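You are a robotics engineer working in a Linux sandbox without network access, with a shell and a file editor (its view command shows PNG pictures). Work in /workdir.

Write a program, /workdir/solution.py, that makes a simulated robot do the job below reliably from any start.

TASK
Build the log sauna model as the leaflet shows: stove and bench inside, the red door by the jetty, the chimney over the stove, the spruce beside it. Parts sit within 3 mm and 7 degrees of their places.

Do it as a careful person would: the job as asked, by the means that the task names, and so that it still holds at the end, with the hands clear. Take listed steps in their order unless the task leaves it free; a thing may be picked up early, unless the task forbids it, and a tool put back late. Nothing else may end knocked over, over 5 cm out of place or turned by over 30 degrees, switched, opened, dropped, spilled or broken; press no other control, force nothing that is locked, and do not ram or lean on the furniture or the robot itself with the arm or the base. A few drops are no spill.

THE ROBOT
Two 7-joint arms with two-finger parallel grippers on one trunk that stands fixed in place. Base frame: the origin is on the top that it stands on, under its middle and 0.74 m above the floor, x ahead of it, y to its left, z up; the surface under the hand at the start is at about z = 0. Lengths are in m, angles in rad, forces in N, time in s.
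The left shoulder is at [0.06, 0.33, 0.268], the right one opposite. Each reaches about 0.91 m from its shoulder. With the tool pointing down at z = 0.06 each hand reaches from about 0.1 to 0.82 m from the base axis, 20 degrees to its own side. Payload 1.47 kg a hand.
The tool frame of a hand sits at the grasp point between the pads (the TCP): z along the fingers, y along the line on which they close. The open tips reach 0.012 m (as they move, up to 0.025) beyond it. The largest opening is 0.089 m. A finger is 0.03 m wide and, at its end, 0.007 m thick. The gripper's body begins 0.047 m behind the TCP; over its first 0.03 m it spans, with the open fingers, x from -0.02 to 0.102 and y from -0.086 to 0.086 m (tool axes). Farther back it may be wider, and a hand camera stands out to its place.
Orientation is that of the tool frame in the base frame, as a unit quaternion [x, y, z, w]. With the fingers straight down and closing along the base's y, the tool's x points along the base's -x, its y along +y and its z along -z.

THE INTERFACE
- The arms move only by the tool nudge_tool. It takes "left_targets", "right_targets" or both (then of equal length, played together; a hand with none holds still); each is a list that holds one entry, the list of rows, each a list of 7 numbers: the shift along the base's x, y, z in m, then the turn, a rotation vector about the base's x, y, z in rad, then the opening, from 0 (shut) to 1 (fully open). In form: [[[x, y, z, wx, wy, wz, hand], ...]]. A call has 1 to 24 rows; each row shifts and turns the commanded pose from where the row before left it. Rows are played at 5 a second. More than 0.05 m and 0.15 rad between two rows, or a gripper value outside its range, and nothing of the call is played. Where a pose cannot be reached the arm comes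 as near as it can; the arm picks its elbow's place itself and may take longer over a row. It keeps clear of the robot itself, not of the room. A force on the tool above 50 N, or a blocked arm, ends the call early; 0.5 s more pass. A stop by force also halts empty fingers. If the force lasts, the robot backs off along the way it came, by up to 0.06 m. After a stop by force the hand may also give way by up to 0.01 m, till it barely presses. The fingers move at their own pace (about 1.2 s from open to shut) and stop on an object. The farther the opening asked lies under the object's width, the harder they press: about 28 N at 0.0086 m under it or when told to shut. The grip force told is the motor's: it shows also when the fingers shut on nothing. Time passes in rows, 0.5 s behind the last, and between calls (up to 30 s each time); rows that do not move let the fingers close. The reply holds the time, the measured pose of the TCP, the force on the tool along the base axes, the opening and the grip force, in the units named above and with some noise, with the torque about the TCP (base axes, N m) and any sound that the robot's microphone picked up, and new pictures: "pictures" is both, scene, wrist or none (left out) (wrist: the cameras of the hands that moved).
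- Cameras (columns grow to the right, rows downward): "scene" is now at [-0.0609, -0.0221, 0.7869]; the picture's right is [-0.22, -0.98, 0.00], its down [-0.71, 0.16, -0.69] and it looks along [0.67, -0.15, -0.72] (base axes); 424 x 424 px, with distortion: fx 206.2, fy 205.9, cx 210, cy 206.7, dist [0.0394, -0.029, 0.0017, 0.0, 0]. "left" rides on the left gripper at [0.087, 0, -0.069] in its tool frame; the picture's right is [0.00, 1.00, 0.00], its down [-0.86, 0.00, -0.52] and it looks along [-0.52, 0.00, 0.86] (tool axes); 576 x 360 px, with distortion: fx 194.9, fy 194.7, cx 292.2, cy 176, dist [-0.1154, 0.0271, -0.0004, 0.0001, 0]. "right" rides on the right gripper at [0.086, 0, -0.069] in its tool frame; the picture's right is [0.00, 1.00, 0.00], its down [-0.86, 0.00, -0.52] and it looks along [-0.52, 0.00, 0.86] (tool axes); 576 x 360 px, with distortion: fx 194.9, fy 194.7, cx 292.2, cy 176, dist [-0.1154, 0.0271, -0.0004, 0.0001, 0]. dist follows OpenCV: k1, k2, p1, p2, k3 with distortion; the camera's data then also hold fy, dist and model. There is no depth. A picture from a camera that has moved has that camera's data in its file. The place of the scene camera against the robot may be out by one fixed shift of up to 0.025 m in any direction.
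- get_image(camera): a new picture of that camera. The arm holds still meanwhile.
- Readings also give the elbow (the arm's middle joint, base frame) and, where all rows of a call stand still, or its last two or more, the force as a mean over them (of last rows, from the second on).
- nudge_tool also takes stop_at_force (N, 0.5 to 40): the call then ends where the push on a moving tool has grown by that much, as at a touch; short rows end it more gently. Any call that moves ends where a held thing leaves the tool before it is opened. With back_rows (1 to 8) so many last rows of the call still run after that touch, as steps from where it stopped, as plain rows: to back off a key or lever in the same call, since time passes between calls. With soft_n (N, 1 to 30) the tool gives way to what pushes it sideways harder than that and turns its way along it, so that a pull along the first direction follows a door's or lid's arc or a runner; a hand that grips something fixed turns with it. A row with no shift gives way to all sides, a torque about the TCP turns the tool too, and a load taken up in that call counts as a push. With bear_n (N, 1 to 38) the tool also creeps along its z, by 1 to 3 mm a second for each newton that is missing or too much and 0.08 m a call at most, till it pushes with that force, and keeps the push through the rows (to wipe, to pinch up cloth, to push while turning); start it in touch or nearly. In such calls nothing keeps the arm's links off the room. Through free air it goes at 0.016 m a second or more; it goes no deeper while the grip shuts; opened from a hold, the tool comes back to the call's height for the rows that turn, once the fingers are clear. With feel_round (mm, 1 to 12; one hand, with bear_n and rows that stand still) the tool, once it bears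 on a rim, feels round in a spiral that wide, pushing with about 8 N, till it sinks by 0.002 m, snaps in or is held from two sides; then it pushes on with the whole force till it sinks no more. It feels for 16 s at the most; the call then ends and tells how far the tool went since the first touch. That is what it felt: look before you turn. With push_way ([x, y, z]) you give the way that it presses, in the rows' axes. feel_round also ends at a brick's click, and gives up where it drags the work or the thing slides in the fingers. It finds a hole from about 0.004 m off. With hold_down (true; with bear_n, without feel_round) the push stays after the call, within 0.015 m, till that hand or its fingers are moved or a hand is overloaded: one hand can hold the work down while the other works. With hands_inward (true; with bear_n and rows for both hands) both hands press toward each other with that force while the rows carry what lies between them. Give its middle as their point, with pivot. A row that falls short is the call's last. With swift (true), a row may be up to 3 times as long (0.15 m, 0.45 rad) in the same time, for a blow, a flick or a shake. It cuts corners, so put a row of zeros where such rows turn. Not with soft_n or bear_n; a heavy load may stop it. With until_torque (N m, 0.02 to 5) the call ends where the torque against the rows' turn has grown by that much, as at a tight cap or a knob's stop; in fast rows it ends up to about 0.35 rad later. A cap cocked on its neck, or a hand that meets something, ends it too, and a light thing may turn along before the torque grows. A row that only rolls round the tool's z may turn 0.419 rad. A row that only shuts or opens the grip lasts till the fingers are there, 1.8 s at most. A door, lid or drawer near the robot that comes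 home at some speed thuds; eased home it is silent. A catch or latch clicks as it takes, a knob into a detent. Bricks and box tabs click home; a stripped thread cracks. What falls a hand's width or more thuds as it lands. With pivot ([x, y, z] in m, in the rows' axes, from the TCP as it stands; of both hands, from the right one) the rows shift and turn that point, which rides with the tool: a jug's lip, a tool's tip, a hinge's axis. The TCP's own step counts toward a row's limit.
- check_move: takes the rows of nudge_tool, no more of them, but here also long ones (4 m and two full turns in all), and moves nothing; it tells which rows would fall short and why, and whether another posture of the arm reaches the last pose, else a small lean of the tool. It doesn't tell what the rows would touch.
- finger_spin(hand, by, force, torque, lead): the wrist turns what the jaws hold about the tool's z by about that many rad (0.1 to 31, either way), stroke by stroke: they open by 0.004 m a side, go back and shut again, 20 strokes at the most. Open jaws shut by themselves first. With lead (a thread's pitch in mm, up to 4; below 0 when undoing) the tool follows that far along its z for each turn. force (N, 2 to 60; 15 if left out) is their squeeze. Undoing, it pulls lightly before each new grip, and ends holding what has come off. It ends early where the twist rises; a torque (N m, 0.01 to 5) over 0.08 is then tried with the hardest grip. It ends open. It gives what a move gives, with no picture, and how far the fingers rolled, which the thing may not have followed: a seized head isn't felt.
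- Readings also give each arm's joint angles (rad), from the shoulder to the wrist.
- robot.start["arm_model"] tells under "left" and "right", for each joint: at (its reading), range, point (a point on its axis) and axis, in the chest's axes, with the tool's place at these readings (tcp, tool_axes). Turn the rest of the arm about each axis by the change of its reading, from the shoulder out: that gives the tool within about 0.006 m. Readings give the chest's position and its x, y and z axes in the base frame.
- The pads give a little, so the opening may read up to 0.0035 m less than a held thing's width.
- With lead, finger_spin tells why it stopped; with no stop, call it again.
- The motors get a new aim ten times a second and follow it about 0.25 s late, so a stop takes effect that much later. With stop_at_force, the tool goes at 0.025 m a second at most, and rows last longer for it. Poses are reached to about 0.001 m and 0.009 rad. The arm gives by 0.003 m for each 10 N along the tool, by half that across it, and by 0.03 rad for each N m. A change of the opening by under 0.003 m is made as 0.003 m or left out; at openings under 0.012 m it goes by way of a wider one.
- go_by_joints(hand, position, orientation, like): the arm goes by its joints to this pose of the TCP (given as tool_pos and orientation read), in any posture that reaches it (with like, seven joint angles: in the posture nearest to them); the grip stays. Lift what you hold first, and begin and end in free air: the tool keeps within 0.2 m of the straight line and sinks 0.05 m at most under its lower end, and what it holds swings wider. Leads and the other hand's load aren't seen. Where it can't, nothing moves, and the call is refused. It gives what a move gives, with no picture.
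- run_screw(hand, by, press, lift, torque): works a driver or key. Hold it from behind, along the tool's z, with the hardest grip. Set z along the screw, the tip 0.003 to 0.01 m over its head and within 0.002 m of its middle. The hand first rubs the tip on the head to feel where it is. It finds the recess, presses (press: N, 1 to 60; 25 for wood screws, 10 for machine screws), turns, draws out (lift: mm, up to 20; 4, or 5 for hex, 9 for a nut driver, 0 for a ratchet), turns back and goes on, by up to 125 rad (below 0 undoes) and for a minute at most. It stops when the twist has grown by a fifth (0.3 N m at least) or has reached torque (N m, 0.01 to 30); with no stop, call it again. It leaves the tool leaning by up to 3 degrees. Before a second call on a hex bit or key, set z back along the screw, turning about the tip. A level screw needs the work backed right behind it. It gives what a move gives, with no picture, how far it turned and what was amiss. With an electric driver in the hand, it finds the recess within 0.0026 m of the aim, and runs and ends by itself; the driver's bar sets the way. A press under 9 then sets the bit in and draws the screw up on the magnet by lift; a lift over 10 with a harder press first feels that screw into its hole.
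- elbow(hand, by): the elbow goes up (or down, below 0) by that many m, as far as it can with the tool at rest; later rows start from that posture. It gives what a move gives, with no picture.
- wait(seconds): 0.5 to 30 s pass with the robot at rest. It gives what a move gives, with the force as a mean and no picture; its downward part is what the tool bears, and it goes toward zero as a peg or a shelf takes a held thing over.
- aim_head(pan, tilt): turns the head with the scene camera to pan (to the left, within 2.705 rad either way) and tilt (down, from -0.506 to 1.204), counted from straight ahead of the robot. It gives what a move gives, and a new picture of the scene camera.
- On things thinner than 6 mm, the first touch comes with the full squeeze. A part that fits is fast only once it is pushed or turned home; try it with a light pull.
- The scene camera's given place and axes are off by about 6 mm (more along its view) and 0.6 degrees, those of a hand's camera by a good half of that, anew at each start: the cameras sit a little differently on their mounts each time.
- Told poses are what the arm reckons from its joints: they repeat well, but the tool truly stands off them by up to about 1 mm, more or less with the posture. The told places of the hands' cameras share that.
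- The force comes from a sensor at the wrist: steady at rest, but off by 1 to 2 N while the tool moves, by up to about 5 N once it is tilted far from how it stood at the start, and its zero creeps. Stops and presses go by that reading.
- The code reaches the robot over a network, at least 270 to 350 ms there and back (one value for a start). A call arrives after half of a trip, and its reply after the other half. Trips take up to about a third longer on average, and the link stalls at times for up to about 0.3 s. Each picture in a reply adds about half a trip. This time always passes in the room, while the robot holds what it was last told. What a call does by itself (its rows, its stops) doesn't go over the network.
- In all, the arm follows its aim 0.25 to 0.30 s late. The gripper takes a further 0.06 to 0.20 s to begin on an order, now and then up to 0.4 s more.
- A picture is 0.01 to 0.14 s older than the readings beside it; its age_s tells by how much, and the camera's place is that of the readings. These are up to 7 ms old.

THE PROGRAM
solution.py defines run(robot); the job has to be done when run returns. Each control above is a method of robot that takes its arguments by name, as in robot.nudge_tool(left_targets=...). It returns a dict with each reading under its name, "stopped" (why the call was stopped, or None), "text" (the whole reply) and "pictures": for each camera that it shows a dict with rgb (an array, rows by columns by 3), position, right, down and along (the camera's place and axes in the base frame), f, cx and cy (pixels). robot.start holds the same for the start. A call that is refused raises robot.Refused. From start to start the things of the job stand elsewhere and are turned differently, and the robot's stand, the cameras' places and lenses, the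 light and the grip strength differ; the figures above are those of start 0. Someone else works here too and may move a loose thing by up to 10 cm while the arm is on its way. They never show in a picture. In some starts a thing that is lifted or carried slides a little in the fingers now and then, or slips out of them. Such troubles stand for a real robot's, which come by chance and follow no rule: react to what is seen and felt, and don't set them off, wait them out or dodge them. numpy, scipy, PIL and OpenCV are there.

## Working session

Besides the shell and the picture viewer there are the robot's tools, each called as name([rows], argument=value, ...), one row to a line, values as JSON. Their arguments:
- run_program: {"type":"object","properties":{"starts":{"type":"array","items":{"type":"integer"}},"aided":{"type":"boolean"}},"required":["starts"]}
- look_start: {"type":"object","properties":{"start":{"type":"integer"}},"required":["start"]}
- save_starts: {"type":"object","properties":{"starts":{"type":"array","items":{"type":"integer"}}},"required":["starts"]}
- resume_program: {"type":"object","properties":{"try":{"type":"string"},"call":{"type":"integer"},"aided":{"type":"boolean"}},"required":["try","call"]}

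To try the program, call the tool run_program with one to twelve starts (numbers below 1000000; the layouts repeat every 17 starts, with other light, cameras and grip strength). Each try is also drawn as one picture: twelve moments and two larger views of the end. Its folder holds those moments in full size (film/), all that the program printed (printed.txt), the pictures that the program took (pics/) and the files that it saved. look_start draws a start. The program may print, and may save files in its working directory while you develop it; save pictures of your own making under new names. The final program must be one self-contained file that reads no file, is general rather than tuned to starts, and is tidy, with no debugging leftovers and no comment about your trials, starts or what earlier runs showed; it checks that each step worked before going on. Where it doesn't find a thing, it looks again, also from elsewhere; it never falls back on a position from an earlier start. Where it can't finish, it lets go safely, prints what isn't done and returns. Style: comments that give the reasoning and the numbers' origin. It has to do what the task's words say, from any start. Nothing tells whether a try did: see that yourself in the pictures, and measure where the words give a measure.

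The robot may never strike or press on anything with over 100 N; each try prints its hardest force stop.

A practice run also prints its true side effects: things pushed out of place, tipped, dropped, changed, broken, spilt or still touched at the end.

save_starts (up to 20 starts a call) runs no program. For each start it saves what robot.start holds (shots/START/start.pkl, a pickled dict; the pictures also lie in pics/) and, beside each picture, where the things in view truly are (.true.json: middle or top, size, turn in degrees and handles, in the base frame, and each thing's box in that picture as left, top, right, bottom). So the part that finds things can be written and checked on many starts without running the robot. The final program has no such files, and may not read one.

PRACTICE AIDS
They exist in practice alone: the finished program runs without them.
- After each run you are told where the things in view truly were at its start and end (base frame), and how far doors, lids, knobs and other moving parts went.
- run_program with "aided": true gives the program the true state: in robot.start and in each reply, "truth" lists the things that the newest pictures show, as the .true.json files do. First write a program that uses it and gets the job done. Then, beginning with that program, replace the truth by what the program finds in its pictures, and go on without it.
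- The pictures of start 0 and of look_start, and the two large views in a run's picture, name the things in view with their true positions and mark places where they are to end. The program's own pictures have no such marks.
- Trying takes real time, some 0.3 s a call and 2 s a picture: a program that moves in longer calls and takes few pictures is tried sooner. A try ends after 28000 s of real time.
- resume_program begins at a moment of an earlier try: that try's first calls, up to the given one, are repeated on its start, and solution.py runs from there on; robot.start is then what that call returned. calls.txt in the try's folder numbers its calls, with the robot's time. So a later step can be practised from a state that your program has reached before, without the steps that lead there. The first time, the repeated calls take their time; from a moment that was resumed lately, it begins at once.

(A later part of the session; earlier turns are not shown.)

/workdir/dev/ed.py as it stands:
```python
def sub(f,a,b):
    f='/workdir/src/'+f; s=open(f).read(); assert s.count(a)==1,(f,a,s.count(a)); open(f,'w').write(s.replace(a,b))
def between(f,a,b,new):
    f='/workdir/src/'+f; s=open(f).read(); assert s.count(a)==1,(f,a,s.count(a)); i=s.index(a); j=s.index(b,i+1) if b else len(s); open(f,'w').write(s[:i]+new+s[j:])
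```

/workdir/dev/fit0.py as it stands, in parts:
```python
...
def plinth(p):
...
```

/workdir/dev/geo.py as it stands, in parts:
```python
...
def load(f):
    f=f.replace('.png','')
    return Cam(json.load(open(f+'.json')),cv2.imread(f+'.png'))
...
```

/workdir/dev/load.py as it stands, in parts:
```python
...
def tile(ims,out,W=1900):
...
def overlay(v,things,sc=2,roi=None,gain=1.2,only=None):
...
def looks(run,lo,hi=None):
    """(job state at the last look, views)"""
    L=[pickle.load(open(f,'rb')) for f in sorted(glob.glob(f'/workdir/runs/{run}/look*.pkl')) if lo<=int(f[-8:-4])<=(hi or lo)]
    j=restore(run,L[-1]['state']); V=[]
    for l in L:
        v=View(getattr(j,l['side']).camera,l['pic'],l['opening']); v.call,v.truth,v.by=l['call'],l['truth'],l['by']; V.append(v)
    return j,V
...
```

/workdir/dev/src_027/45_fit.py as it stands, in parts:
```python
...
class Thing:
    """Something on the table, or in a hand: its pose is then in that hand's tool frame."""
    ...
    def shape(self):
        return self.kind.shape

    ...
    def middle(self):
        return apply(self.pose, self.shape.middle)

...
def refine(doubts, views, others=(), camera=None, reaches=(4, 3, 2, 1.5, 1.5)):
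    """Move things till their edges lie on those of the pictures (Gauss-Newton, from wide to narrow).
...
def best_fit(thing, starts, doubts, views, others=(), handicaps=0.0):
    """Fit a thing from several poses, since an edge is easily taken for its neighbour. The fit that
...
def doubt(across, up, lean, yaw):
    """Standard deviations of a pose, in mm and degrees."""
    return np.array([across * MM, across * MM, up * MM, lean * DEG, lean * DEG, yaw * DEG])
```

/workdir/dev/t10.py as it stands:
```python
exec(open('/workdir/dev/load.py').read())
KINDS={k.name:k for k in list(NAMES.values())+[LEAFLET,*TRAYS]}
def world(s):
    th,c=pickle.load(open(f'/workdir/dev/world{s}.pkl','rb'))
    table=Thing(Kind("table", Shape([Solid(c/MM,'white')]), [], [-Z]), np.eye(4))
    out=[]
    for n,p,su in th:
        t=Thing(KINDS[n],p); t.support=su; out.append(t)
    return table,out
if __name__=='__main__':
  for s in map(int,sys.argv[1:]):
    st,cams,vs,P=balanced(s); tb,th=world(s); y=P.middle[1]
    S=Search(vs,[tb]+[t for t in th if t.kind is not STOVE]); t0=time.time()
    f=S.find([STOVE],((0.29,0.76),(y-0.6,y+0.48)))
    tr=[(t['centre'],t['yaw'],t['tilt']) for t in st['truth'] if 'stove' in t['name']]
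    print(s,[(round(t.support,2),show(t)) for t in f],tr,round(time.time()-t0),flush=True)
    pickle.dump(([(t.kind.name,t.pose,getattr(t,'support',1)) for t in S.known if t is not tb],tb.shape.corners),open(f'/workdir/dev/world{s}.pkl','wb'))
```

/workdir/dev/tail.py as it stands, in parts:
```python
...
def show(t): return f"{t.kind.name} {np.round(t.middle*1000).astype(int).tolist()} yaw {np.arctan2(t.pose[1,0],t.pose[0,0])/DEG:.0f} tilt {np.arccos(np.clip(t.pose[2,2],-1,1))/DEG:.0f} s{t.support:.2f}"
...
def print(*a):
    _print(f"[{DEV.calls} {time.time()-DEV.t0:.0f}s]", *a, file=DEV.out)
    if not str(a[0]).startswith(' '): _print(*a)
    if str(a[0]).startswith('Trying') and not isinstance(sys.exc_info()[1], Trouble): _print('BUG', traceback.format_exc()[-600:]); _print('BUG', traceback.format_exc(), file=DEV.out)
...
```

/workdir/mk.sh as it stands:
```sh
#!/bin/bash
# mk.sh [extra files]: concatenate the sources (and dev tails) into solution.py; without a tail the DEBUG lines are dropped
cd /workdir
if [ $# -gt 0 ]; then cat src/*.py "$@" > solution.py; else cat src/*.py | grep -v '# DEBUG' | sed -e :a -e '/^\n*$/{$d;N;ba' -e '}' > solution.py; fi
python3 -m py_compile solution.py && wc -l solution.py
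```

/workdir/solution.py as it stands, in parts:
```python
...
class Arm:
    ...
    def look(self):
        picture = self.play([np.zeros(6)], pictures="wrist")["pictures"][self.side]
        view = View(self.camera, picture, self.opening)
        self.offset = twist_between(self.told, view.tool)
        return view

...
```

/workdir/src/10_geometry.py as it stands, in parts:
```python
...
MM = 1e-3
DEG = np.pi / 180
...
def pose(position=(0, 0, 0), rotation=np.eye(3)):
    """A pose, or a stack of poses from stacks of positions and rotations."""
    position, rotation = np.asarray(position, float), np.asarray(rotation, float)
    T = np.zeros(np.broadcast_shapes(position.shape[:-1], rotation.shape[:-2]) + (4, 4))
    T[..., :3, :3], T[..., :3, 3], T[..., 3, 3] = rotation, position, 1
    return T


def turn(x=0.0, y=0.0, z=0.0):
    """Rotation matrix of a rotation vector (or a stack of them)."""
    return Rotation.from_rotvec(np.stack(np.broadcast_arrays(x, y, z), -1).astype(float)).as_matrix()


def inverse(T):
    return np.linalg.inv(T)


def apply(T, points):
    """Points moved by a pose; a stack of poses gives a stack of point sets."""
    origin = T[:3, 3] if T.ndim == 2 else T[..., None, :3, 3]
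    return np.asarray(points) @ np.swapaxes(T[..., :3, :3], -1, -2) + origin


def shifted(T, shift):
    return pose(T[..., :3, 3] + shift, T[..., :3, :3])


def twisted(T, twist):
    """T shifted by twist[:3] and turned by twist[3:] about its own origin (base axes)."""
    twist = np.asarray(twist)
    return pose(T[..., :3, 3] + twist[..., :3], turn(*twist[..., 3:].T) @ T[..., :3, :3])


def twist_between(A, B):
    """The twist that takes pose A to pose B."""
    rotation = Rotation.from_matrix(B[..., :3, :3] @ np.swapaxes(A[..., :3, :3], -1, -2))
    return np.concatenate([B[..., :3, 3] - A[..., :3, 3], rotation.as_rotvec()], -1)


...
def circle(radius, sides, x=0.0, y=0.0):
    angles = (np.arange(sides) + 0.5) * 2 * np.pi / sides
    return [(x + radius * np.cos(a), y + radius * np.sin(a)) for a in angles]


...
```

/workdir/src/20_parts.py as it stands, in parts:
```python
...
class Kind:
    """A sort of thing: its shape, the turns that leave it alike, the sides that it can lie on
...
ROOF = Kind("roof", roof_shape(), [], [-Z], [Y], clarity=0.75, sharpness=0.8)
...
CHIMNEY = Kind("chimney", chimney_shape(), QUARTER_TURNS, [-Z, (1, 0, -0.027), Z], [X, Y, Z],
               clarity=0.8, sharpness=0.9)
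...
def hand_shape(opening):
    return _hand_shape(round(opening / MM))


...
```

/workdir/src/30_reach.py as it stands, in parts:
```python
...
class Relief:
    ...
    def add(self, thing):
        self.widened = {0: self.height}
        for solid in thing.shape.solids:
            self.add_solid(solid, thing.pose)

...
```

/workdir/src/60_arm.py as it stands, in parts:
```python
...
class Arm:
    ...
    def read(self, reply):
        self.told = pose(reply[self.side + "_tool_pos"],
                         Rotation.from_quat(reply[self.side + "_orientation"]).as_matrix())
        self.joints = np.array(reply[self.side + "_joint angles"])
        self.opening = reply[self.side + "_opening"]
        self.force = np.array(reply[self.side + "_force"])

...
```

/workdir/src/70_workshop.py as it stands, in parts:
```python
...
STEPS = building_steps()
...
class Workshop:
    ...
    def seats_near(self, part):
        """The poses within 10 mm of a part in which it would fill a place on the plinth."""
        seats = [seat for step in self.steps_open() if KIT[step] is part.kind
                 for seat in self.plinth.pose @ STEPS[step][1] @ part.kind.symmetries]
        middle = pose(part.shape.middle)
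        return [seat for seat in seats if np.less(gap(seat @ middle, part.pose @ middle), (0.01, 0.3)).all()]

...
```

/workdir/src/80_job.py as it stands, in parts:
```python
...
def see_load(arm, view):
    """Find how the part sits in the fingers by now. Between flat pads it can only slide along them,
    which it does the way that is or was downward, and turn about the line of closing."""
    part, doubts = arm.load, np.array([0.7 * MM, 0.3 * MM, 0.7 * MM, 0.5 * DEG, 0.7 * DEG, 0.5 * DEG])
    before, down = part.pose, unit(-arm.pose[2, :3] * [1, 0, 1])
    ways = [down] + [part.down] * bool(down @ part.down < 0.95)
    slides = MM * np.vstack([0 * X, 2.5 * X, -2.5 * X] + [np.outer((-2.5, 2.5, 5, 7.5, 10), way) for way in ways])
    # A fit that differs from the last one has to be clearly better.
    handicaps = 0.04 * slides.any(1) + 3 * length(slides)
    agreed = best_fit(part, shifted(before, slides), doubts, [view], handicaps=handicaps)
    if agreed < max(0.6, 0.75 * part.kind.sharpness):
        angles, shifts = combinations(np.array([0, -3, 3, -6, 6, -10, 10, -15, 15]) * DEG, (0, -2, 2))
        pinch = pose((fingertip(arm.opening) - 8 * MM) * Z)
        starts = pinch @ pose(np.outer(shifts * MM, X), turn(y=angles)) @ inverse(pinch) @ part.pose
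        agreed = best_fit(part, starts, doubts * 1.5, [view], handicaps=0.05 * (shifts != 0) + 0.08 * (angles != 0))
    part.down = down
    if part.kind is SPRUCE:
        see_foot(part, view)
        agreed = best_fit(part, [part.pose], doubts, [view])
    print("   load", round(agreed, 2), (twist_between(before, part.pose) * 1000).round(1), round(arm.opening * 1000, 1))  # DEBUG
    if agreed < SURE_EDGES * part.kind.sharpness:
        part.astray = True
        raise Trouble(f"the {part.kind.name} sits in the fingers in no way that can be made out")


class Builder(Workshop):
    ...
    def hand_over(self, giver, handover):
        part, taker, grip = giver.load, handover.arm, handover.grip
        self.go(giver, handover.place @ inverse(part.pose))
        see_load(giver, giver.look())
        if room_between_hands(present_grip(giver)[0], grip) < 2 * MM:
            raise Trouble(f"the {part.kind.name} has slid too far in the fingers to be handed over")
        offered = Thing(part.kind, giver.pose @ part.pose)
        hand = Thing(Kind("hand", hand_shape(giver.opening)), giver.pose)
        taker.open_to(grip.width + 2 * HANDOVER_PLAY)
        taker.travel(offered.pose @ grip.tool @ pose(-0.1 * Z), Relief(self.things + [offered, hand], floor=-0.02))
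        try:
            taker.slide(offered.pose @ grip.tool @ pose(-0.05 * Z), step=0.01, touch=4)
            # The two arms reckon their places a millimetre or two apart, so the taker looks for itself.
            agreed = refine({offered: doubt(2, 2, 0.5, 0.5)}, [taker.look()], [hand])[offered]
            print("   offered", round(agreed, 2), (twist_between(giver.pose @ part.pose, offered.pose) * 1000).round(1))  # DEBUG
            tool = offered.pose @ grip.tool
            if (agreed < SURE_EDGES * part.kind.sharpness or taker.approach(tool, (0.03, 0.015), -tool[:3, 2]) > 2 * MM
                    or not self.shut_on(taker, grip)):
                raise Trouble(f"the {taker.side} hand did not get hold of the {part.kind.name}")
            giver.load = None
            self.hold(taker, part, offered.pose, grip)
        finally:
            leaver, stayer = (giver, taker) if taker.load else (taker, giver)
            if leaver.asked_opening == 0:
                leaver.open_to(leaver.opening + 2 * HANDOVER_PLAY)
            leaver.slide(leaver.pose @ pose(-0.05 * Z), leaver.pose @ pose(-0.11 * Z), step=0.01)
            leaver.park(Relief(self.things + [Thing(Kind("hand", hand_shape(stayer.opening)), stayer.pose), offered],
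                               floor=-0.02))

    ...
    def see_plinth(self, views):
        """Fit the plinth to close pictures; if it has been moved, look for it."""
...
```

```bash
cd /workdir && export OMP_NUM_THREADS=1 && cat > dev/t9.py <<'EOF'
__name__='x'; exec(open('/workdir/dev/t10.py').read())
ims=[]
for a,b in ((675,675),(680,697),(690,697),(697,704),(725,725)):
    j,V=looks('028_start60',a,b); v=V[0]
    arm=j.right if j.right.load else j.left
    ims.append(overlay(v,[],3,(190,130,390,340)))
    print(a,[(t['name'],t['centre'],t.get('tilt')) for t in v.truth if 'chim' in t['name']], show(Thing(CHIMNEY,v.tool@arm.load.pose)), arm.load.pose.round(3)[:3], v.tool.round(3)[:3])
tile(ims,'/workdir/v/a.png')
EOF
python dev/t9.py
```

```text
675 [] chimney [496, 120, 307] yaw 20 tilt 54 [[-0.003 -0.335 -0.942  0.016]
 [ 1.    -0.003 -0.002  0.   ]
 [-0.002 -0.942  0.335  0.019]] [[-0.174  0.942  0.288  0.488]
 [ 0.542  0.336 -0.771  0.142]
 [-0.822  0.022 -0.569  0.318]]
680 [] chimney [512, 81, 337] yaw 7 tilt 56 [[ 0.964  0.002 -0.266  0.008]
 [ 0.    -1.    -0.005 -0.   ]
 [-0.266  0.005 -0.964  0.057]] [[ 0.941  0.213 -0.262  0.52 ]
 [ 0.336 -0.545  0.768  0.052]
 [ 0.021 -0.811 -0.584  0.358]]
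690 [] chimney [584, -135, 187] yaw 27 tilt 15 [[ 0.964  0.002 -0.266  0.008]
 [ 0.    -1.    -0.005 -0.   ]
 [-0.266  0.005 -0.964  0.057]] [[ 0.893  0.449 -0.006  0.582]
 [ 0.449 -0.893 -0.005 -0.136]
 [-0.008  0.002 -1.     0.224]]
697 [] chimney [577, -137, 185] yaw 27 tilt 15 [[ 1.     0.003  0.    -0.004]
 [ 0.003 -1.    -0.009 -0.   ]
 [ 0.     0.009 -1.     0.057]] [[ 0.857  0.458 -0.238  0.589]
 [ 0.443 -0.889 -0.116 -0.132]
 [-0.265 -0.006 -0.964  0.22 ]]
725 [] chimney [583, -136, 184] yaw 27 tilt 0 [[ 1.     0.014  0.008 -0.005]
 [ 0.014 -1.    -0.013  0.   ]
 [ 0.007  0.013 -1.     0.058]] [[ 0.884  0.468  0.004  0.587]
 [ 0.468 -0.884  0.013 -0.135]
 [ 0.01  -0.01  -1.     0.222]]
```

View /workdir/v/a.png

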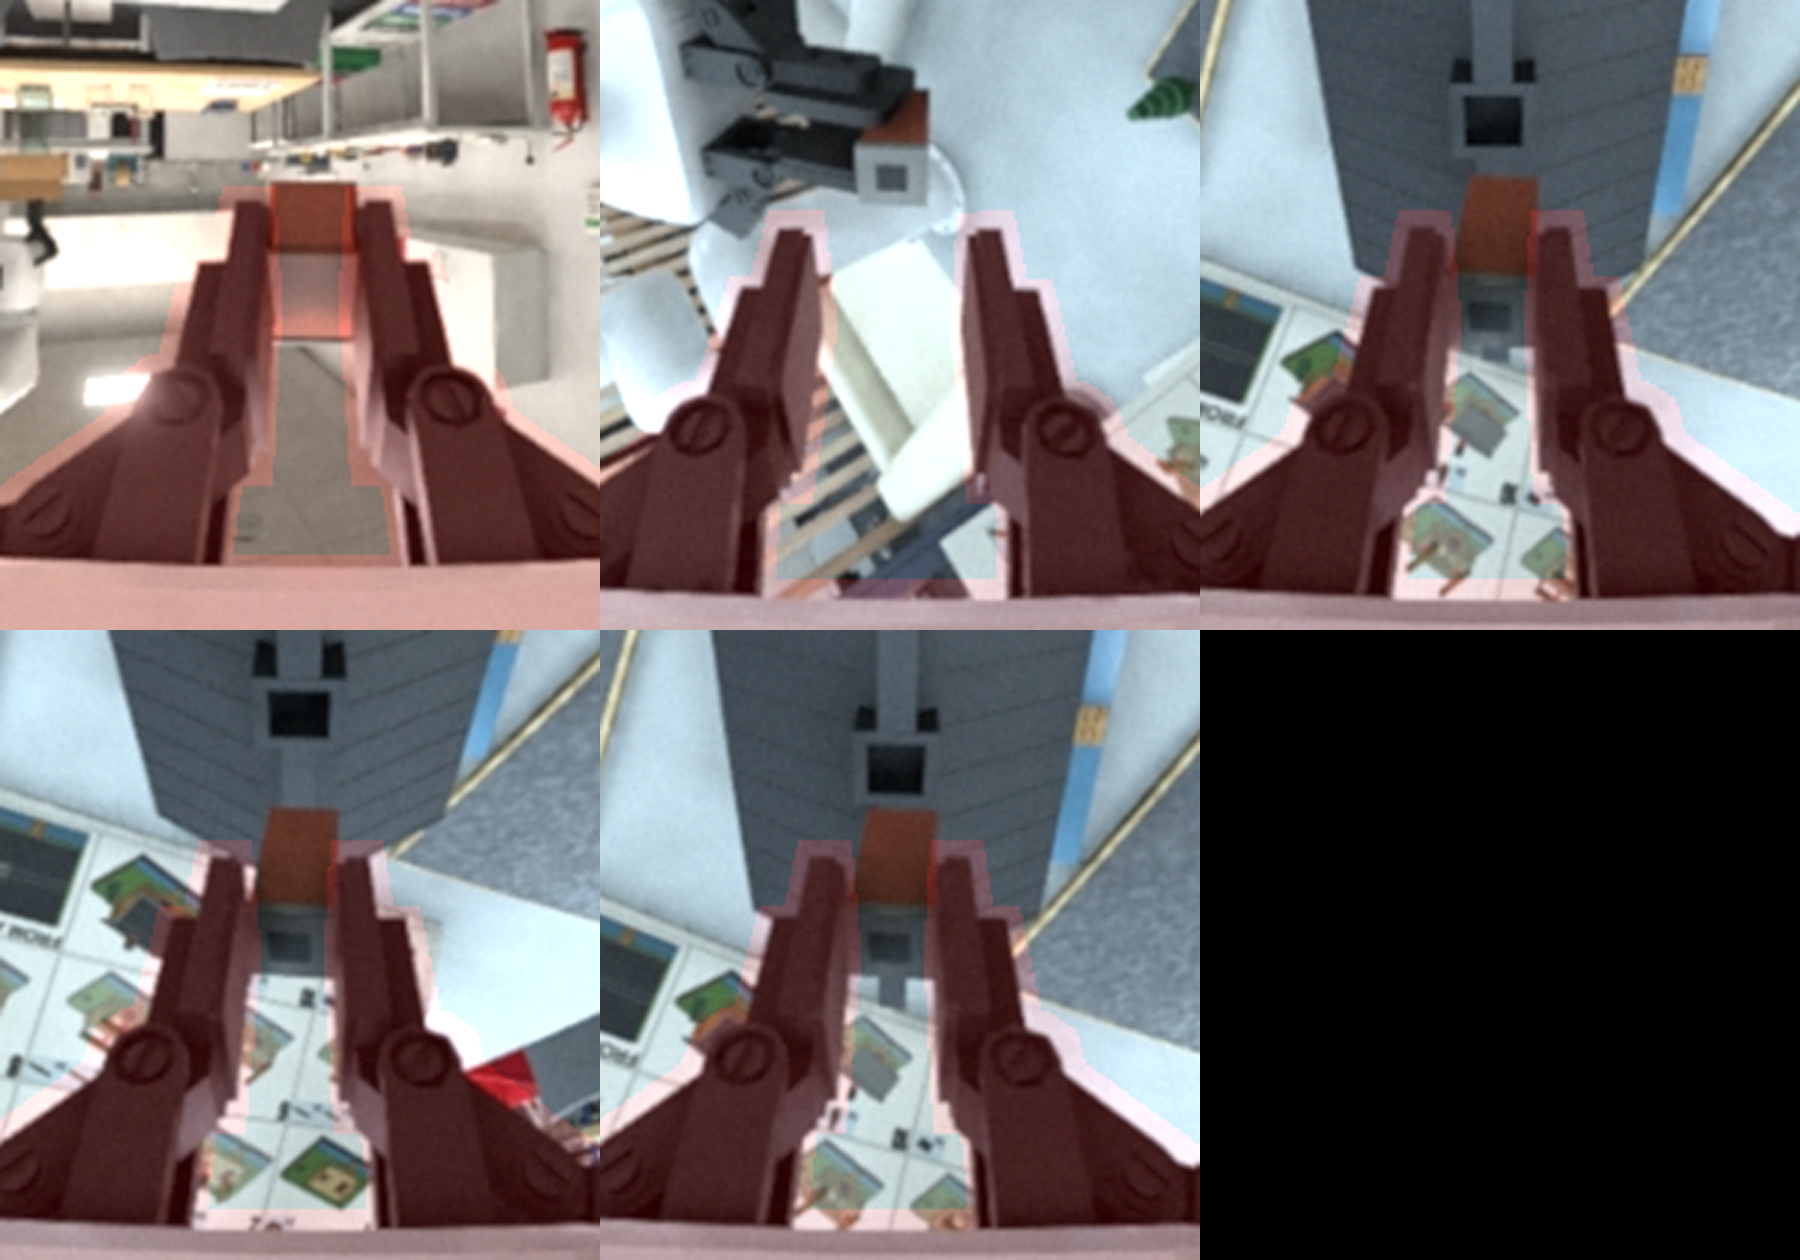

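```bash
cd /workdir && export OMP_NUM_THREADS=1 && cat > dev/t9.py <<'EOF'
__name__='x'; exec(open('/workdir/dev/t10.py').read())
rng=np.random.default_rng(0)
j0,_=looks('028_start60',704,704); base=j0.right.load.pose
for a in (690,697,704,710,725):
    j,V=looks('028_start60',a,a); v=V[0]
    res=[]
    for k in range(60):
        t=Thing(CHIMNEY,twisted(base@pose(CHIMNEY.shape.middle),rng.normal(size=6)*[2*MM,1*MM,2*MM,3*DEG,5*DEG,3*DEG])@pose(-CHIMNEY.shape.middle),True)
        ag=refine({t:np.array([2*MM,2*MM,2*MM,3*DEG,3*DEG,3*DEG])},[v],reaches=(2.5,2,1.5,1.5))[t]
        res.append((ag,twist_between(base,t.pose)*[1e3,1e3,1e3,1/DEG,1/DEG,1/DEG]))
    res.sort(key=lambda r:-r[0]); print(a,v.opening)
    for r in res[:3]: print('  ',round(r[0],2),r[1].round(1))
EOF
python dev/t9.py; grep -h -A8 "take .* chimney" runs/02[0-8]*/log.txt | grep -c load;  for f in runs/02[0-8]*/log.txt; do awk '/== step 15/{f=1} /== step 16/{f=0} f && / load /{printf "%s ", $4} END{print ""}' $f; done | tr '\n' '|'
```

```text
690 0.02
   0.93 [-0.3  3.   0.3 -3.9  0.1 -1.5]
   0.93 [-0.1  2.9  0.2 -3.9  0.3 -0.4]
   0.93 [-0.1  2.4  0.1 -3.3  0.3  2.1]
697 0.02
   0.98 [-1.4  2.1  1.5 -2.7  0.6  2.6]
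   0.98 [-0.   2.1 -0.2 -2.7 -0.   3.6]
   0.97 [-1.   2.5  1.2 -3.4  0.7  0.8]
704 0.02
   0.93 [-1.   2.3  0.8 -3.1  0.2  0.9]
   0.93 [-0.6  2.2  0.2 -3.  -0.2  0.9]
   0.93 [-0.6  2.   0.3 -2.6 -0.   1.5]
710 0.02
   0.92 [-0.9  1.8  0.3 -2.4 -0.3  2.8]
   0.92 [-1.   1.3  0.5 -1.5 -0.1  4.7]
   0.92 [-1.1  1.2  0.5 -1.5 -0.3  5.2]
725 0.02
   0.93 [-2.2  1.5  1.5 -2.  -0.5  2.6]
   0.93 [-0.3  2.1 -0.3 -2.9 -0.5  0.8]
   0.92 [-0.9  2.   0.4 -2.8 -0.2  1.1]
0
0.98 0.99 0.95 0.99 ||0.94 0.8 0.9 |0.99 1.0 |0.93 0.97 |0.93 1.0 1.0 1.0 1.0 1.0 0.92 |0.98 0.97 |0.98 1.0 0.99 |0.95 0.99 |0.97 1.0 |||0.99 1.0 |0.96 0.86 |1.0 1.0 |0.89 0.86 ||0.96 0.86 |0.9 0.87 |0.95 1.0 ||0.88 1.0 0.92 |1.0 1.0 |0.99 1.0 ||1.0 |||0.96 0.95 0.89 0.9 ||0.73 0.86 |0.98 0.98 0.52 0.69 0.67 0.64 0.68 0.68 |1.0 1.0 1.0 1.0 |0.98 1.0 0.9 1.0 ||0.99 0.98 0.96 |0.85 0.98 1.0 0.95 1.0 1.0 0.99 0.89 0.99 0.99 1.0 0.99 1.0 |
```

```bash
cd /workdir && export OMP_NUM_THREADS=1 && cat > /tmp/e.py <<'EOF'
exec(open('/workdir/dev/ed.py').read())
sub('80_job.py','''    if agreed < max(0.6, 0.75 * part.kind.sharpness):
''','''    if part.kind is CHIMNEY and agreed < 0.8:
        # Held by the narrow rim of its cap, it may also lean toward either pad.
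        cap, leans = pose(apply(part.pose, part.shape.high * Z)), np.array([0, -3, 3, -6, 6]) * DEG
        starts = cap @ pose(rotation=turn(*np.outer(np.cross(part.pose[:3, 2], Y), leans))) @ inverse(cap) @ part.pose
        agreed = best_fit(part, starts, doubts * [1, 3, 1, 3, 1, 3], [view], handicaps=0.08 * (leans != 0))
    if agreed < max(0.6, 0.75 * part.kind.sharpness):
''')
EOF
python /tmp/e.py && ./mk.sh dev/tail.py && cat > dev/t9.py <<'EOF'
__name__='x'; exec(open('/workdir/dev/t10.py').read())
for run,a in [('028_start60',690),('028_start60',704),('028_start60',725)]:
    j,V=looks(run,a,a); v=V[0]; arm=j.right if j.right.load else j.left
    arm.told=v.tool; arm.offset=np.zeros(6); b=arm.load.pose
    see_load(arm,v); print(run,a,(twist_between(b,arm.load.pose)*[1e3,1e3,1e3,1/DEG,1/DEG,1/DEG]).round(1))
EOF
python dev/t9.py; grep -B6 -A12 "no clear way" runs/028_start62/log.txt | cut -c1-190
```

```text
2637 solution.py
   load 0.66 [ -5.3   3.2  -1.  -93.  -49.1  -3.7] 20.0
028_start60 690 [-5.3  3.2 -1.  -5.3 -2.8 -0.2]
   load 0.93 [ -0.3   2.5  -0.  -57.5   0.7   5.7] 20.0
028_start60 704 [-0.3  2.5 -0.  -3.3  0.   0.3]
   load 0.92 [ -0.2   1.    0.2 -26.5  -1.6  10.6] 20.0
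028_start60 725 [-0.2  1.   0.2 -1.5 -0.1  0.6]
[630 1727s]       . r play/slide t1447 [402.5 253.9  36.6] o43.2 [0.1 1.1 0.2]  
[631 1728s]       . r play/open_to t1449 [402.5 254.1  36.8] o29.2 [0.  1.2 0.1]  
[632 1730s]       . r play/slide t1451 [402.5 253.6  81.5] o29.2 [0.1 1.1 0. ]  
[633 1732s]       . r play/look t1452 [402.5 253.6  81.4] o29.2 [0.2 1.  0. ]  
[633 1732s]    foot 0.85 0.37 0.99 -10.0
[633 1732s]    load 0.61 [  -0.7   -0.2    0.2 -180.7    4.5  -31.7] 29.2
[633 1733s] Trying again, since there is no clear way for the arm.
[633 1733s]  == step 16 spruce 1
[633 1733s]    unload right spruce False False
[633 1733s]       way r [ 1.09  0.71  0.02  1.55 -0.49  0.69 -0.27] [-0.19  0.41 -0.08  1.77  0.13  1.14 -1.48]
[634 1736s]       . r play/slide t1454 [402.5 254.1 127. ] o29.2 [-0.1  0.9  0. ]  
[635 1738s]       . r follow/travel t1456 [ 622.  -153.5  215.5] o29.2 [ 0.3  1.1 -0.3]  
[636 1739s]       . r follow/travel t1458 [ 590.4 -399.   146.3] o29.2 [0.  0.7 0.2]  
[637 1741s]       . r follow/travel t1459 [ 571.4 -441.9  128.7] o29.2 [ 0.1  0.7 -0.4]  
[638 1743s]       . r play/slide t1462 [ 570.6 -441.7   91.8] o29.2 [-0.1  0.8 -0.1]  
[639 1745s]       . r play/look t1463 [ 570.8 -441.8   92. ] o29.2 [ 0.1  0.7 -0.1]  
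[639 1745s]    foot 0.91 0.3 0.98 -0.5
[639 1745s]    load 0.66 [-0.1  0.1  0.3 -6.3  8.9 -4.9] 29.2
[640 1747s]       . r play/slide t1465 [ 571.8 -441.9   83. ] o29.2 [ 0.1  0.6 -0.2]  
```

```bash
cd /workdir && export OMP_NUM_THREADS=1 && cat > /tmp/e.py <<'EOF'
exec(open('/workdir/dev/ed.py').read())
between('80_job.py','''        cap, leans = pose(apply(part.pose''','''    if agreed < max(0.6''','''        cap, leans = pose(apply(before, part.shape.high * Z)), np.array([0, -3, 3, -6, 6]) * DEG
        leaning = cap @ pose(rotation=turn(*np.outer(np.cross(before[:3, 2], Y), leans))) @ inverse(cap) @ before
        starts = shifted(leaning[:, None], slides).reshape(-1, 4, 4)
        handicaps = np.add.outer(0.08 * (leans != 0), handicaps).ravel()
        agreed = best_fit(part, starts, doubts * [1, 3, 1, 3, 1, 3], [view], handicaps=handicaps)
''')
EOF
python /tmp/e.py && ./mk.sh dev/tail.py && python dev/t9.py; cat > dev/t9b.py <<'EOF'
__name__='x'; exec(open('/workdir/dev/t10.py').read())
import re
for f in sorted(glob.glob('/workdir/runs/02[4-8]*/log.txt')):
    run=f.split('/')[-2]
    for l in open(f):
        if ' offered ' not in l: continue
        n=int(l.split()[0][1:]); j,V=looks(run,n,n); v=V[0]
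        giver=j.right if j.right.load else j.left; part=giver.load
        start=giver.pose@part.pose; hand=Thing(Kind("hand",hand_shape(giver.opening)),giver.pose)
        o=Thing(part.kind,start); a0=refine({o:doubt(2,2,.5,.5)},[v],[hand])[o]
        shifts=2.5*MM*np.vstack([np.zeros(3),np.eye(3),-np.eye(3)])
        o2=Thing(part.kind,start); a1=best_fit(o2,[o.pose,*shifted(start,shifts)],doubt(2,2,.5,.5),[v],[hand],[0]+[0.05]*7)
        print(run,n,part.kind.name,round(a0,2),(twist_between(start,o.pose)[:3]*1000).round(1),round(a1,2),(twist_between(start,o2.pose)[:3]*1000).round(1))
EOF
python dev/t9b.py
```

```text
2639 solution.py
   load 0.61 [  -6.8    3.2    0.3  -89.8 -110.6   -6.1] 20.0
028_start60 690 [-6.8  3.2  0.3 -5.1 -6.3 -0.3]
   load 0.93 [ -0.2   2.5  -0.1 -57.7  -0.3   5.1] 20.0
028_start60 704 [-0.2  2.5 -0.1 -3.3 -0.   0.3]
   load 0.91 [ -0.1   1.    0.1 -25.5  -0.   12.2] 20.0
028_start60 725 [-0.1  1.   0.1 -1.5 -0.   0.7]
024_start49 148 bench 0.99 [ 1.1 -0.8 -0.9] 0.99 [ 1.1 -0.7 -1. ]
024_start49 498 door log 0.94 [-1.3 -2.3  0.3] 0.91 [-1.6 -2.6  0.1]
025_start48 355 short log 0.78 [-0.5 -1.5 -0.5] 0.97 [-1.8 -1.9  0.4]
025_start56 501 chimney 0.96 [1.4 0.6 0. ] 0.95 [1.6 1.  0.2]
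025_start66 148 bench 0.99 [-0.5 -1.   0.2] 0.99 [-0.6 -1.3  0.3]
025_start66 415 short log 0.97 [-1.7 -0.9  0.3] 0.97 [-1.7 -0.9  0.2]
025_start66 460 short log 0.83 [ 1.6  1.3 -0.6] 0.96 [ 2.   1.5 -0.6]
027_start51 424 door log 0.96 [-0.9 -0.7  1.3] 0.95 [-1.1 -0.7  1.6]
027_start54 180 bench 0.95 [-2.4 -2.5  0.1] 0.95 [-2.9 -3.2  0.2]
027_start54 310 short log 0.89 [2.  0.8 0.1] 0.89 [2.2 0.9 0.2]
027_start55 147 stove 0.65 [ 0.5 -0.4  0.6] 0.71 [-0.1 -2.4 -0.4]
027_start55 311 door log 0.89 [-0.9 -1.9 -0.8] 0.89 [-1.  -1.9 -0.9]
027_start55 752 chimney 0.97 [ 0.7  1.6 -0.2] 0.97 [ 0.5  1.9 -0.4]
027_start67 435 gable 0.98 [ 1.4 -0.2 -0.3] 0.96 [ 1.8  0.  -0.1]
028_start60 155 stove 0.71 [-1.5  1.   1.8] 0.74 [-1.9  1.   1.8]
028_start60 297 short log 0.97 [ 0.7  0.7 -0.3] 0.96 [ 0.7  0.7 -0.3]
028_start60 488 short log 0.95 [ 1.  -0.2  0.3] 0.95 [ 1.1 -0.2  0.3]
028_start60 680 chimney 0.51 [1.6 0.6 0.7] 0.86 [-1.  -2.8  1.7]
028_start65 430 short log 0.93 [-1.6 -3.5 -0.1] 0.92 [-2.  -3.7 -0.5]
028_start65 600 door log 0.75 [1.4 0.7 0.4] 0.95 [ 1.6  0.6 -0.5]
028_start68 164 door log 0.87 [1.7 0.8 1.9] 0.94 [ 2.4 -0.3 -0.2]
028_start68 578 chimney 0.97 [-0.5 -1.3 -1.8] 0.97 [-0.6 -1.1 -2. ]
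```

```bash
cd /workdir && export OMP_NUM_THREADS=1 && cat > /tmp/e.py <<'EOF'
exec(open('/workdir/dev/ed.py').read())
sub('80_job.py','''            agreed = refine({offered: doubt(2, 2, 0.5, 0.5)}, [taker.look()], [hand])[offered]
''','''            view, doubts = taker.look(), doubt(2, 2, 0.5, 0.5)
            starts = shifted(offered.pose, 2.5 * MM * np.array([0 * X, X, -X, Y, -Y, Z, -Z]))
            refine({offered: doubts}, [view], [hand])
            agreed = best_fit(offered, [offered.pose, *starts], doubts, [view], [hand], handicaps=[0] + [0.05] * 7)
''')
EOF
python /tmp/e.py && ./mk.sh && awk 'length>120 {print FNR": "$0}' solution.py
awk '/DROP 15/{f=1} f' runs/028_start68/log.txt | grep -v "      \. \|      way" | cut -c1-170 | tail -n +50 | head -50
```

```text
2543 solution.py
[659 1727s]    confirm True chimney [467, -147, 140] yaw -2 tilt 1 s0.65 [-0.3 -0.2 -0.1 -2.9  4.3 -6.4] 0
[666 1740s]    load 1.0 [ 0.4  0.2 -0.   1.  16.7  1.6] 20.1
[668 1745s]    load 1.0 [ 0.3  0.   0.  -0.1  6.9  0. ] 20.1
[668 1746s]    plinth 0.98 [ 0.2 -0.1 -0.  -0.   0.   2.1]
[672 1755s]    short 12.5 [ 0.4 -0.4 12.5  1.5  2.4 -1.9] [-0.8  0.4  0.8]
[673 1760s]    pushed 12.5 [ 1.1  0.2 12.5 -2.5  0.5  8.2] [-0.4  0.5  0.4]
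[675 1764s]    load 0.99 [ 0.4 -0.  -0.1 -0.5  7.8  0.3] 20.1
[675 1764s]    plinth 1.0 [ 0.1  0.  -0.  -0.   0.  -0.7]
[679 1772s]    short 12.2 [-0.1 -0.4 12.2  3.3  2.4 -2.4] [-0.5  0.7  0.5]
[680 1776s]    pushed 12.6 [ 0.8 -0.1 12.6 -2.6  0.6  5.7] [-0.5  0.2  0.9]
[682 1779s]    load 0.89 [ 0.2  0.  -0.  -0.3  5.9  0.3] 20.1
[682 1780s]    plinth 1.0 [-0.1  0.1 -0.  -0.   0.   0.4]
[686 1787s]    short 12.2 [ 0.   0.1 12.2 -1.6  0.6 -4.6] [-0.6  0.6  0.8]
[687 1791s]    pushed 12.2 [ 0.6  0.3 12.2 -1.6  0.6 -4.6] [-0.4  0.6  0.6]
[689 1794s]    load 0.99 [-0.3  0.  -0.  -0.3 -3.5  0.4] 20.1
[689 1795s]    plinth 1.0 [-0.  -0.3 -0.  -0.  -0.   1.1]
[693 1804s]    short 10.7 [-0.   0.1 10.7 -0.9 -0.5 -4.7] [-0.3  0.3 -0.4]
[694 1809s]    pushed 11.3 [ 0.4  0.3 11.3  1.1 -2.6 -2.7] [ 0.   0.5 -0.1]
[696 1814s]    load 0.99 [-0.1  0.   0.   0.2 -1.5 -0. ] 20.1
[696 1814s]    plinth 1.0 [ 0.1  0.4 -0.   0.   0.  -0.6]
[700 1823s]    short 11.3 [ 0.2 -0.3 11.3  0.8  1.   4.8] [-0.3  1.   0.5]
[701 1828s]    pushed 11.2 [ 0.5  0.2 11.2  0.7  1.  -3.3] [-0.5  0.3  0.8]
[702 1830s] Trying again, since the chimney does not go down into its place.
[702 1830s]  == step 15 chimney 2
[702 1830s]    unload right chimney False False
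[705 1838s]    load 1.0 [-0.2  0.  -0.1  0.1 -5.9  0.4] 20.1
[709 1845s]    short -0.1 [-0.2 -0.  -0.1 -2.1 -2.   1.4] [-0.4  0.8  0.8]
[713 1851s]    let go 1.0 [ 0.2  0.4 -0.1 -1.6  0.5  2.8]
[713 1851s]  == step 15 chimney 2
[713 1852s]    take right chimney [544, -520, 29] yaw 0 tilt 0 s1.00 cost 3.6 final True handover False slant [0, 0] grip [-0.  0. 59.] w 20
[715 1858s]    confirm True chimney [544, -520, 29] yaw -0 tilt 0 s0.79 [-0.2 -0.4 -0.   0.5 -0.1 -6. ] 0
[722 1869s]    load 0.99 [ 0.2  0.2 -0.1  0.6  3.4  1.6] 20.1
[726 1880s]    load 1.0 [ 0.1  0.1 -0.  -1.4  2.2  0.8] 20.1
[726 1880s]    plinth 0.97 [ 0.2 -0.2  0.   0.  -0.  -2.5]
[730 1891s]    short 0.6 [-0.  -0.4  0.6 -0.7  0.9 -0.9] [-0.5  0.6  0.9]
[734 1897s]    let go 0.97 [-0.2 -0.5 -0.1  1.5 -1.8 -1.7]
[738 1907s]    plinth 0.98 [-0.4 -0.1 -0.   0.  -0.   0.5]
[738 1907s]    inspect roof 0.91 [-0.1 -1.7  0.1 -2.5  1.8  8.2]
[738 1907s]    inspect spruce 0.84 [ 0.5  0.3 -0.2 -0.1 -3.5  1.2]
[738 1907s]    inspect chimney 0.96 [0.4 0.3 0.3 1.  1.5 4.6]
[740 1912s] The sauna is built.
[740 1912s] end: built 17 1912s cpu 276s rss 453
```

```bash
cd /workdir && export OMP_NUM_THREADS=1 && cat > dev/t9.py <<'EOF'
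__name__='x'; exec(open('/workdir/dev/t10.py').read())
for n in (560,591,599,651,657,659,668,696,726,738):
    j,V=looks('028_start68',n-3,n); v=V[-1]
    print(n,[(t['name'].split()[-1],np.round(np.array(t['centre'][:3])*1000,1).tolist(),t['yaw']) for t in v.truth if any(k in t['name'] for k in('roof','chim','plinth'))], (j.plinth.pose[:2,3]*1000).round(1))
EOF
python dev/t9.py; cat > dev/t9b.py <<'EOF'
__name__='x'; exec(open('/workdir/dev/t10.py').read())
ON=inverse(STEPS[14][1])@STEPS[15][1]
for f in sorted(glob.glob('/workdir/runs/02[0-8]*/log.txt')):
    run=f.split('/')[-2]; L=open(f).read().splitlines(); on=False; puts=[]
    for l in L:
        if '== step' in l: on='== step 15' in l
        if on and '   plinth ' in l: puts.append(int(l.split()[0][1:])); 
        if on and '   short ' in l and puts: sh=l.split()[3]; last=int(l.split()[0][1:])
        if on and ' let go ' in l and puts:
            n=int(l.split()[0][1:])
            try:
                j,V=looks(run,puts[-1]); v=V[0]; j.see_plinth([v]) if 0 else None
                j2,V2=looks(run,n); ch=[p for p in j2.loose if p.kind is CHIMNEY][0]
            except Exception as e: print(run,'skip',e); puts=[]; continue
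            if ch.middle[2]<0.1: puts=[]; continue
            a=best_fit(ch,[ch.pose,*j2.seats_near(ch)],doubt(1.5,.5,1,2),V2,j2.things)
            roof=[p for p in j2.built if p.kind is ROOF][0]; nominal=j2.plinth.pose@STEPS[15][1]; rec=roof.pose@ON
            load=[x.load for x in j.arms if x.load]; others=[t for t in j2.things if t is not ch]+load
            ag=best_fit(roof,shifted(roof.pose,np.array([(0,0,0)]+[(*p,0) for p in circle(2*MM,4)])),doubt(1.5,.3,.3,1),[v],others,[0]+[.03]*4)
            e=lambda T:((T[:2,3]-ch.pose[:2,3])*1000).round(1)
            print(run,len(puts),sh,'chim',round(a,2),'nominal',e(nominal),'recorded',e(rec),'roof',round(ag,2),e(roof.pose@ON),flush=True); puts=[]
EOF
python dev/t9b.py
```

```text
560 [('plinth', [486.0, -160.0, 15.0], 87.0), ('roof', [468.0, -179.0, 101.0], 86.0)] [ 486.2 -159. ]
591 [('plinth', [486.0, -160.0, 15.0], 87.0), ('roof', [468.0, -179.0, 101.0], 86.0)] [ 488.2 -159.2]
599 [('plinth', [486.0, -160.0, 15.0], 87.0), ('roof', [468.0, -180.0, 101.0], 86.0)] [ 486.3 -159.2]
651 [('plinth', [486.0, -160.0, 15.0], 87.0), ('roof', [466.0, -182.0, 101.0], 88.0)] [ 486.2 -159. ]
657 [('plinth', [486.0, -160.0, 15.0], 87.0), ('roof', [466.0, -182.0, 101.0], 88.0)] [ 486.  -158.9]
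659 [('plinth', [486.0, -160.0, 15.0], 87.0), ('roof', [466.0, -182.0, 101.0], 88.0)] [ 486.  -158.9]
668 [('plinth', [486.0, -160.0, 15.0], 87.0), ('roof', [466.0, -182.0, 101.0], 88.0)] [ 486.  -158.9]
696 [('plinth', [486.0, -160.0, 15.0], 87.0), ('roof', [468.0, -180.0, 101.0], 87.0)] [ 486.3 -159.2]
726 [('plinth', [486.0, -160.0, 15.0], 87.0), ('roof', [468.0, -180.0, 101.0], 87.0)] [ 486.4 -158.7]
738 [('plinth', [486.0, -160.0, 15.0], 87.0), ('roof', [468.0, -181.0, 101.0], 87.0)] [ 486.5 -158.9]
020_start35 3 0.7 chim 0.95 nominal [1.3 0.3] recorded [2.5 0.3] roof 0.79 [0.3 0.9]
020_start43 1 1.7 chim 0.95 nominal [ 0.3 -0. ] recorded [0.5 0. ] roof 0.83 [0.2 0.3]
020_start46 1 0.9 chim 0.98 nominal [0.3 0.5] recorded [0.1 1.4] roof 0.86 [0.3 1.5]
021_start34 1 0.7 chim 0.91 nominal [ 0.2 -0.5] recorded [ 1.1 -0.2] roof 0.89 [ 0.7 -0.2]
021_start36 6 0.7 chim 0.93 nominal [0.3 1. ] recorded [0.6 1.4] roof 0.89 [1.  1.1]
021_start37 1 1.2 chim 0.93 nominal [0.4 0.5] recorded [1.1 0.6] roof 0.91 [1.1 0.5]
021_start38 3 0.8 chim 0.98 nominal [-0.9  0.8] recorded [-0.3  0.8] roof 0.98 [0.2 0.8]
021_start40 1 0.6 chim 0.92 nominal [-0.   0.2] recorded [0.8 0.8] roof 0.92 [0.7 0.6]
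021_start41 1 0.9 chim 0.9 nominal [-0.4 -1. ] recorded [ 0.3 -1. ] roof 0.89 [-0. -1.]
024_start42 1 0.8 chim 0.98 nominal [-0.6 -0.5] recorded [-0.4 -1.1] roof 0.88 [ 0.2 -0.4]
024_start44 1 0.5 chim 0.97 nominal [ 0.3 -0.3] recorded [ 0.1 -0.4] roof 0.78 [ 0.3 -0.6]
024_start45 1 0.4 chim 0.99 nominal [-0.8 -0.3] recorded [-0.6 -0.8] roof 0.85 [-0.9 -0.7]
024_start47 1 0.8 chim 0.92 nominal [0.4 0. ] recorded [ 1.  -0.5] roof 0.8 [ 0.7 -0.3]
024_start49 1 10.9 chim 0.99 nominal [-0.2  0.4] recorded [-0.7  0.3] roof 0.91 [-0.6  0.6]
025_start44 1 -0.1 chim 0.99 nominal [-0.3 -0.3] recorded [ 0.1 -0.3] roof 0.78 [ 0.3 -0.5]
025_start48 1 0.3 chim 0.96 nominal [-0.2 -0.4] recorded [-0.8  0.5] roof 0.85 [-0.4  0.3]
025_start56 1 0.5 chim 0.92 nominal [ 0.2 -0.3] recorded [0.1 0.1] roof 0.8 [0.4 0.1]
025_start59 1 0.1 chim 0.97 nominal [-0.3  0.4] recorded [-0.3  0.8] roof 0.88 [0.1 0.2]
025_start66 1 0.6 chim 0.91 nominal [0.6 0.2] recorded [1.3 0.1] roof 0.89 [1.5 0.3]
027_start55 2 0.9 chim 0.98 nominal [-0.3 -0.4] recorded [-0.1 -0.3] roof 0.91 [-0.2 -0.1]
027_start67 1 11.3 chim 0.98 nominal [-1.4 -0. ] recorded [-0.3  0.3] roof 0.88 [-0.3  0.2]
028_start60 6 10.2 chim 0.9 nominal [-0.7  1.3] recorded [-0.5  1. ] roof 0.89 [-0.2  0.8]
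028_start61 3 10.6 chim 0.99 nominal [ 2.  -0.8] recorded [ 1.6 -0.6] roof 0.91 [ 3.1 -0.4]
028_start62 3 11.3 chim 0.92 nominal [ 1.3 -1.5] recorded [ 1.8 -2.6] roof 0.84 [ 2. -2.]
028_start65 2 10.4 chim 0.89 nominal [-0.8 -0.1] recorded [ 0.1 -0.1] roof 0.85 [-0.5  0.8]
028_start68 2 2.1 chim 1.0 nominal [-0.2 -0.6] recorded [0.6 0.6] roof 0.92 [0.2 0.7]
028_start68 1 0.6 chim 0.97 nominal [0.3 1. ] recorded [1.1 2.2] roof 0.91 [0.5 1.1]
```

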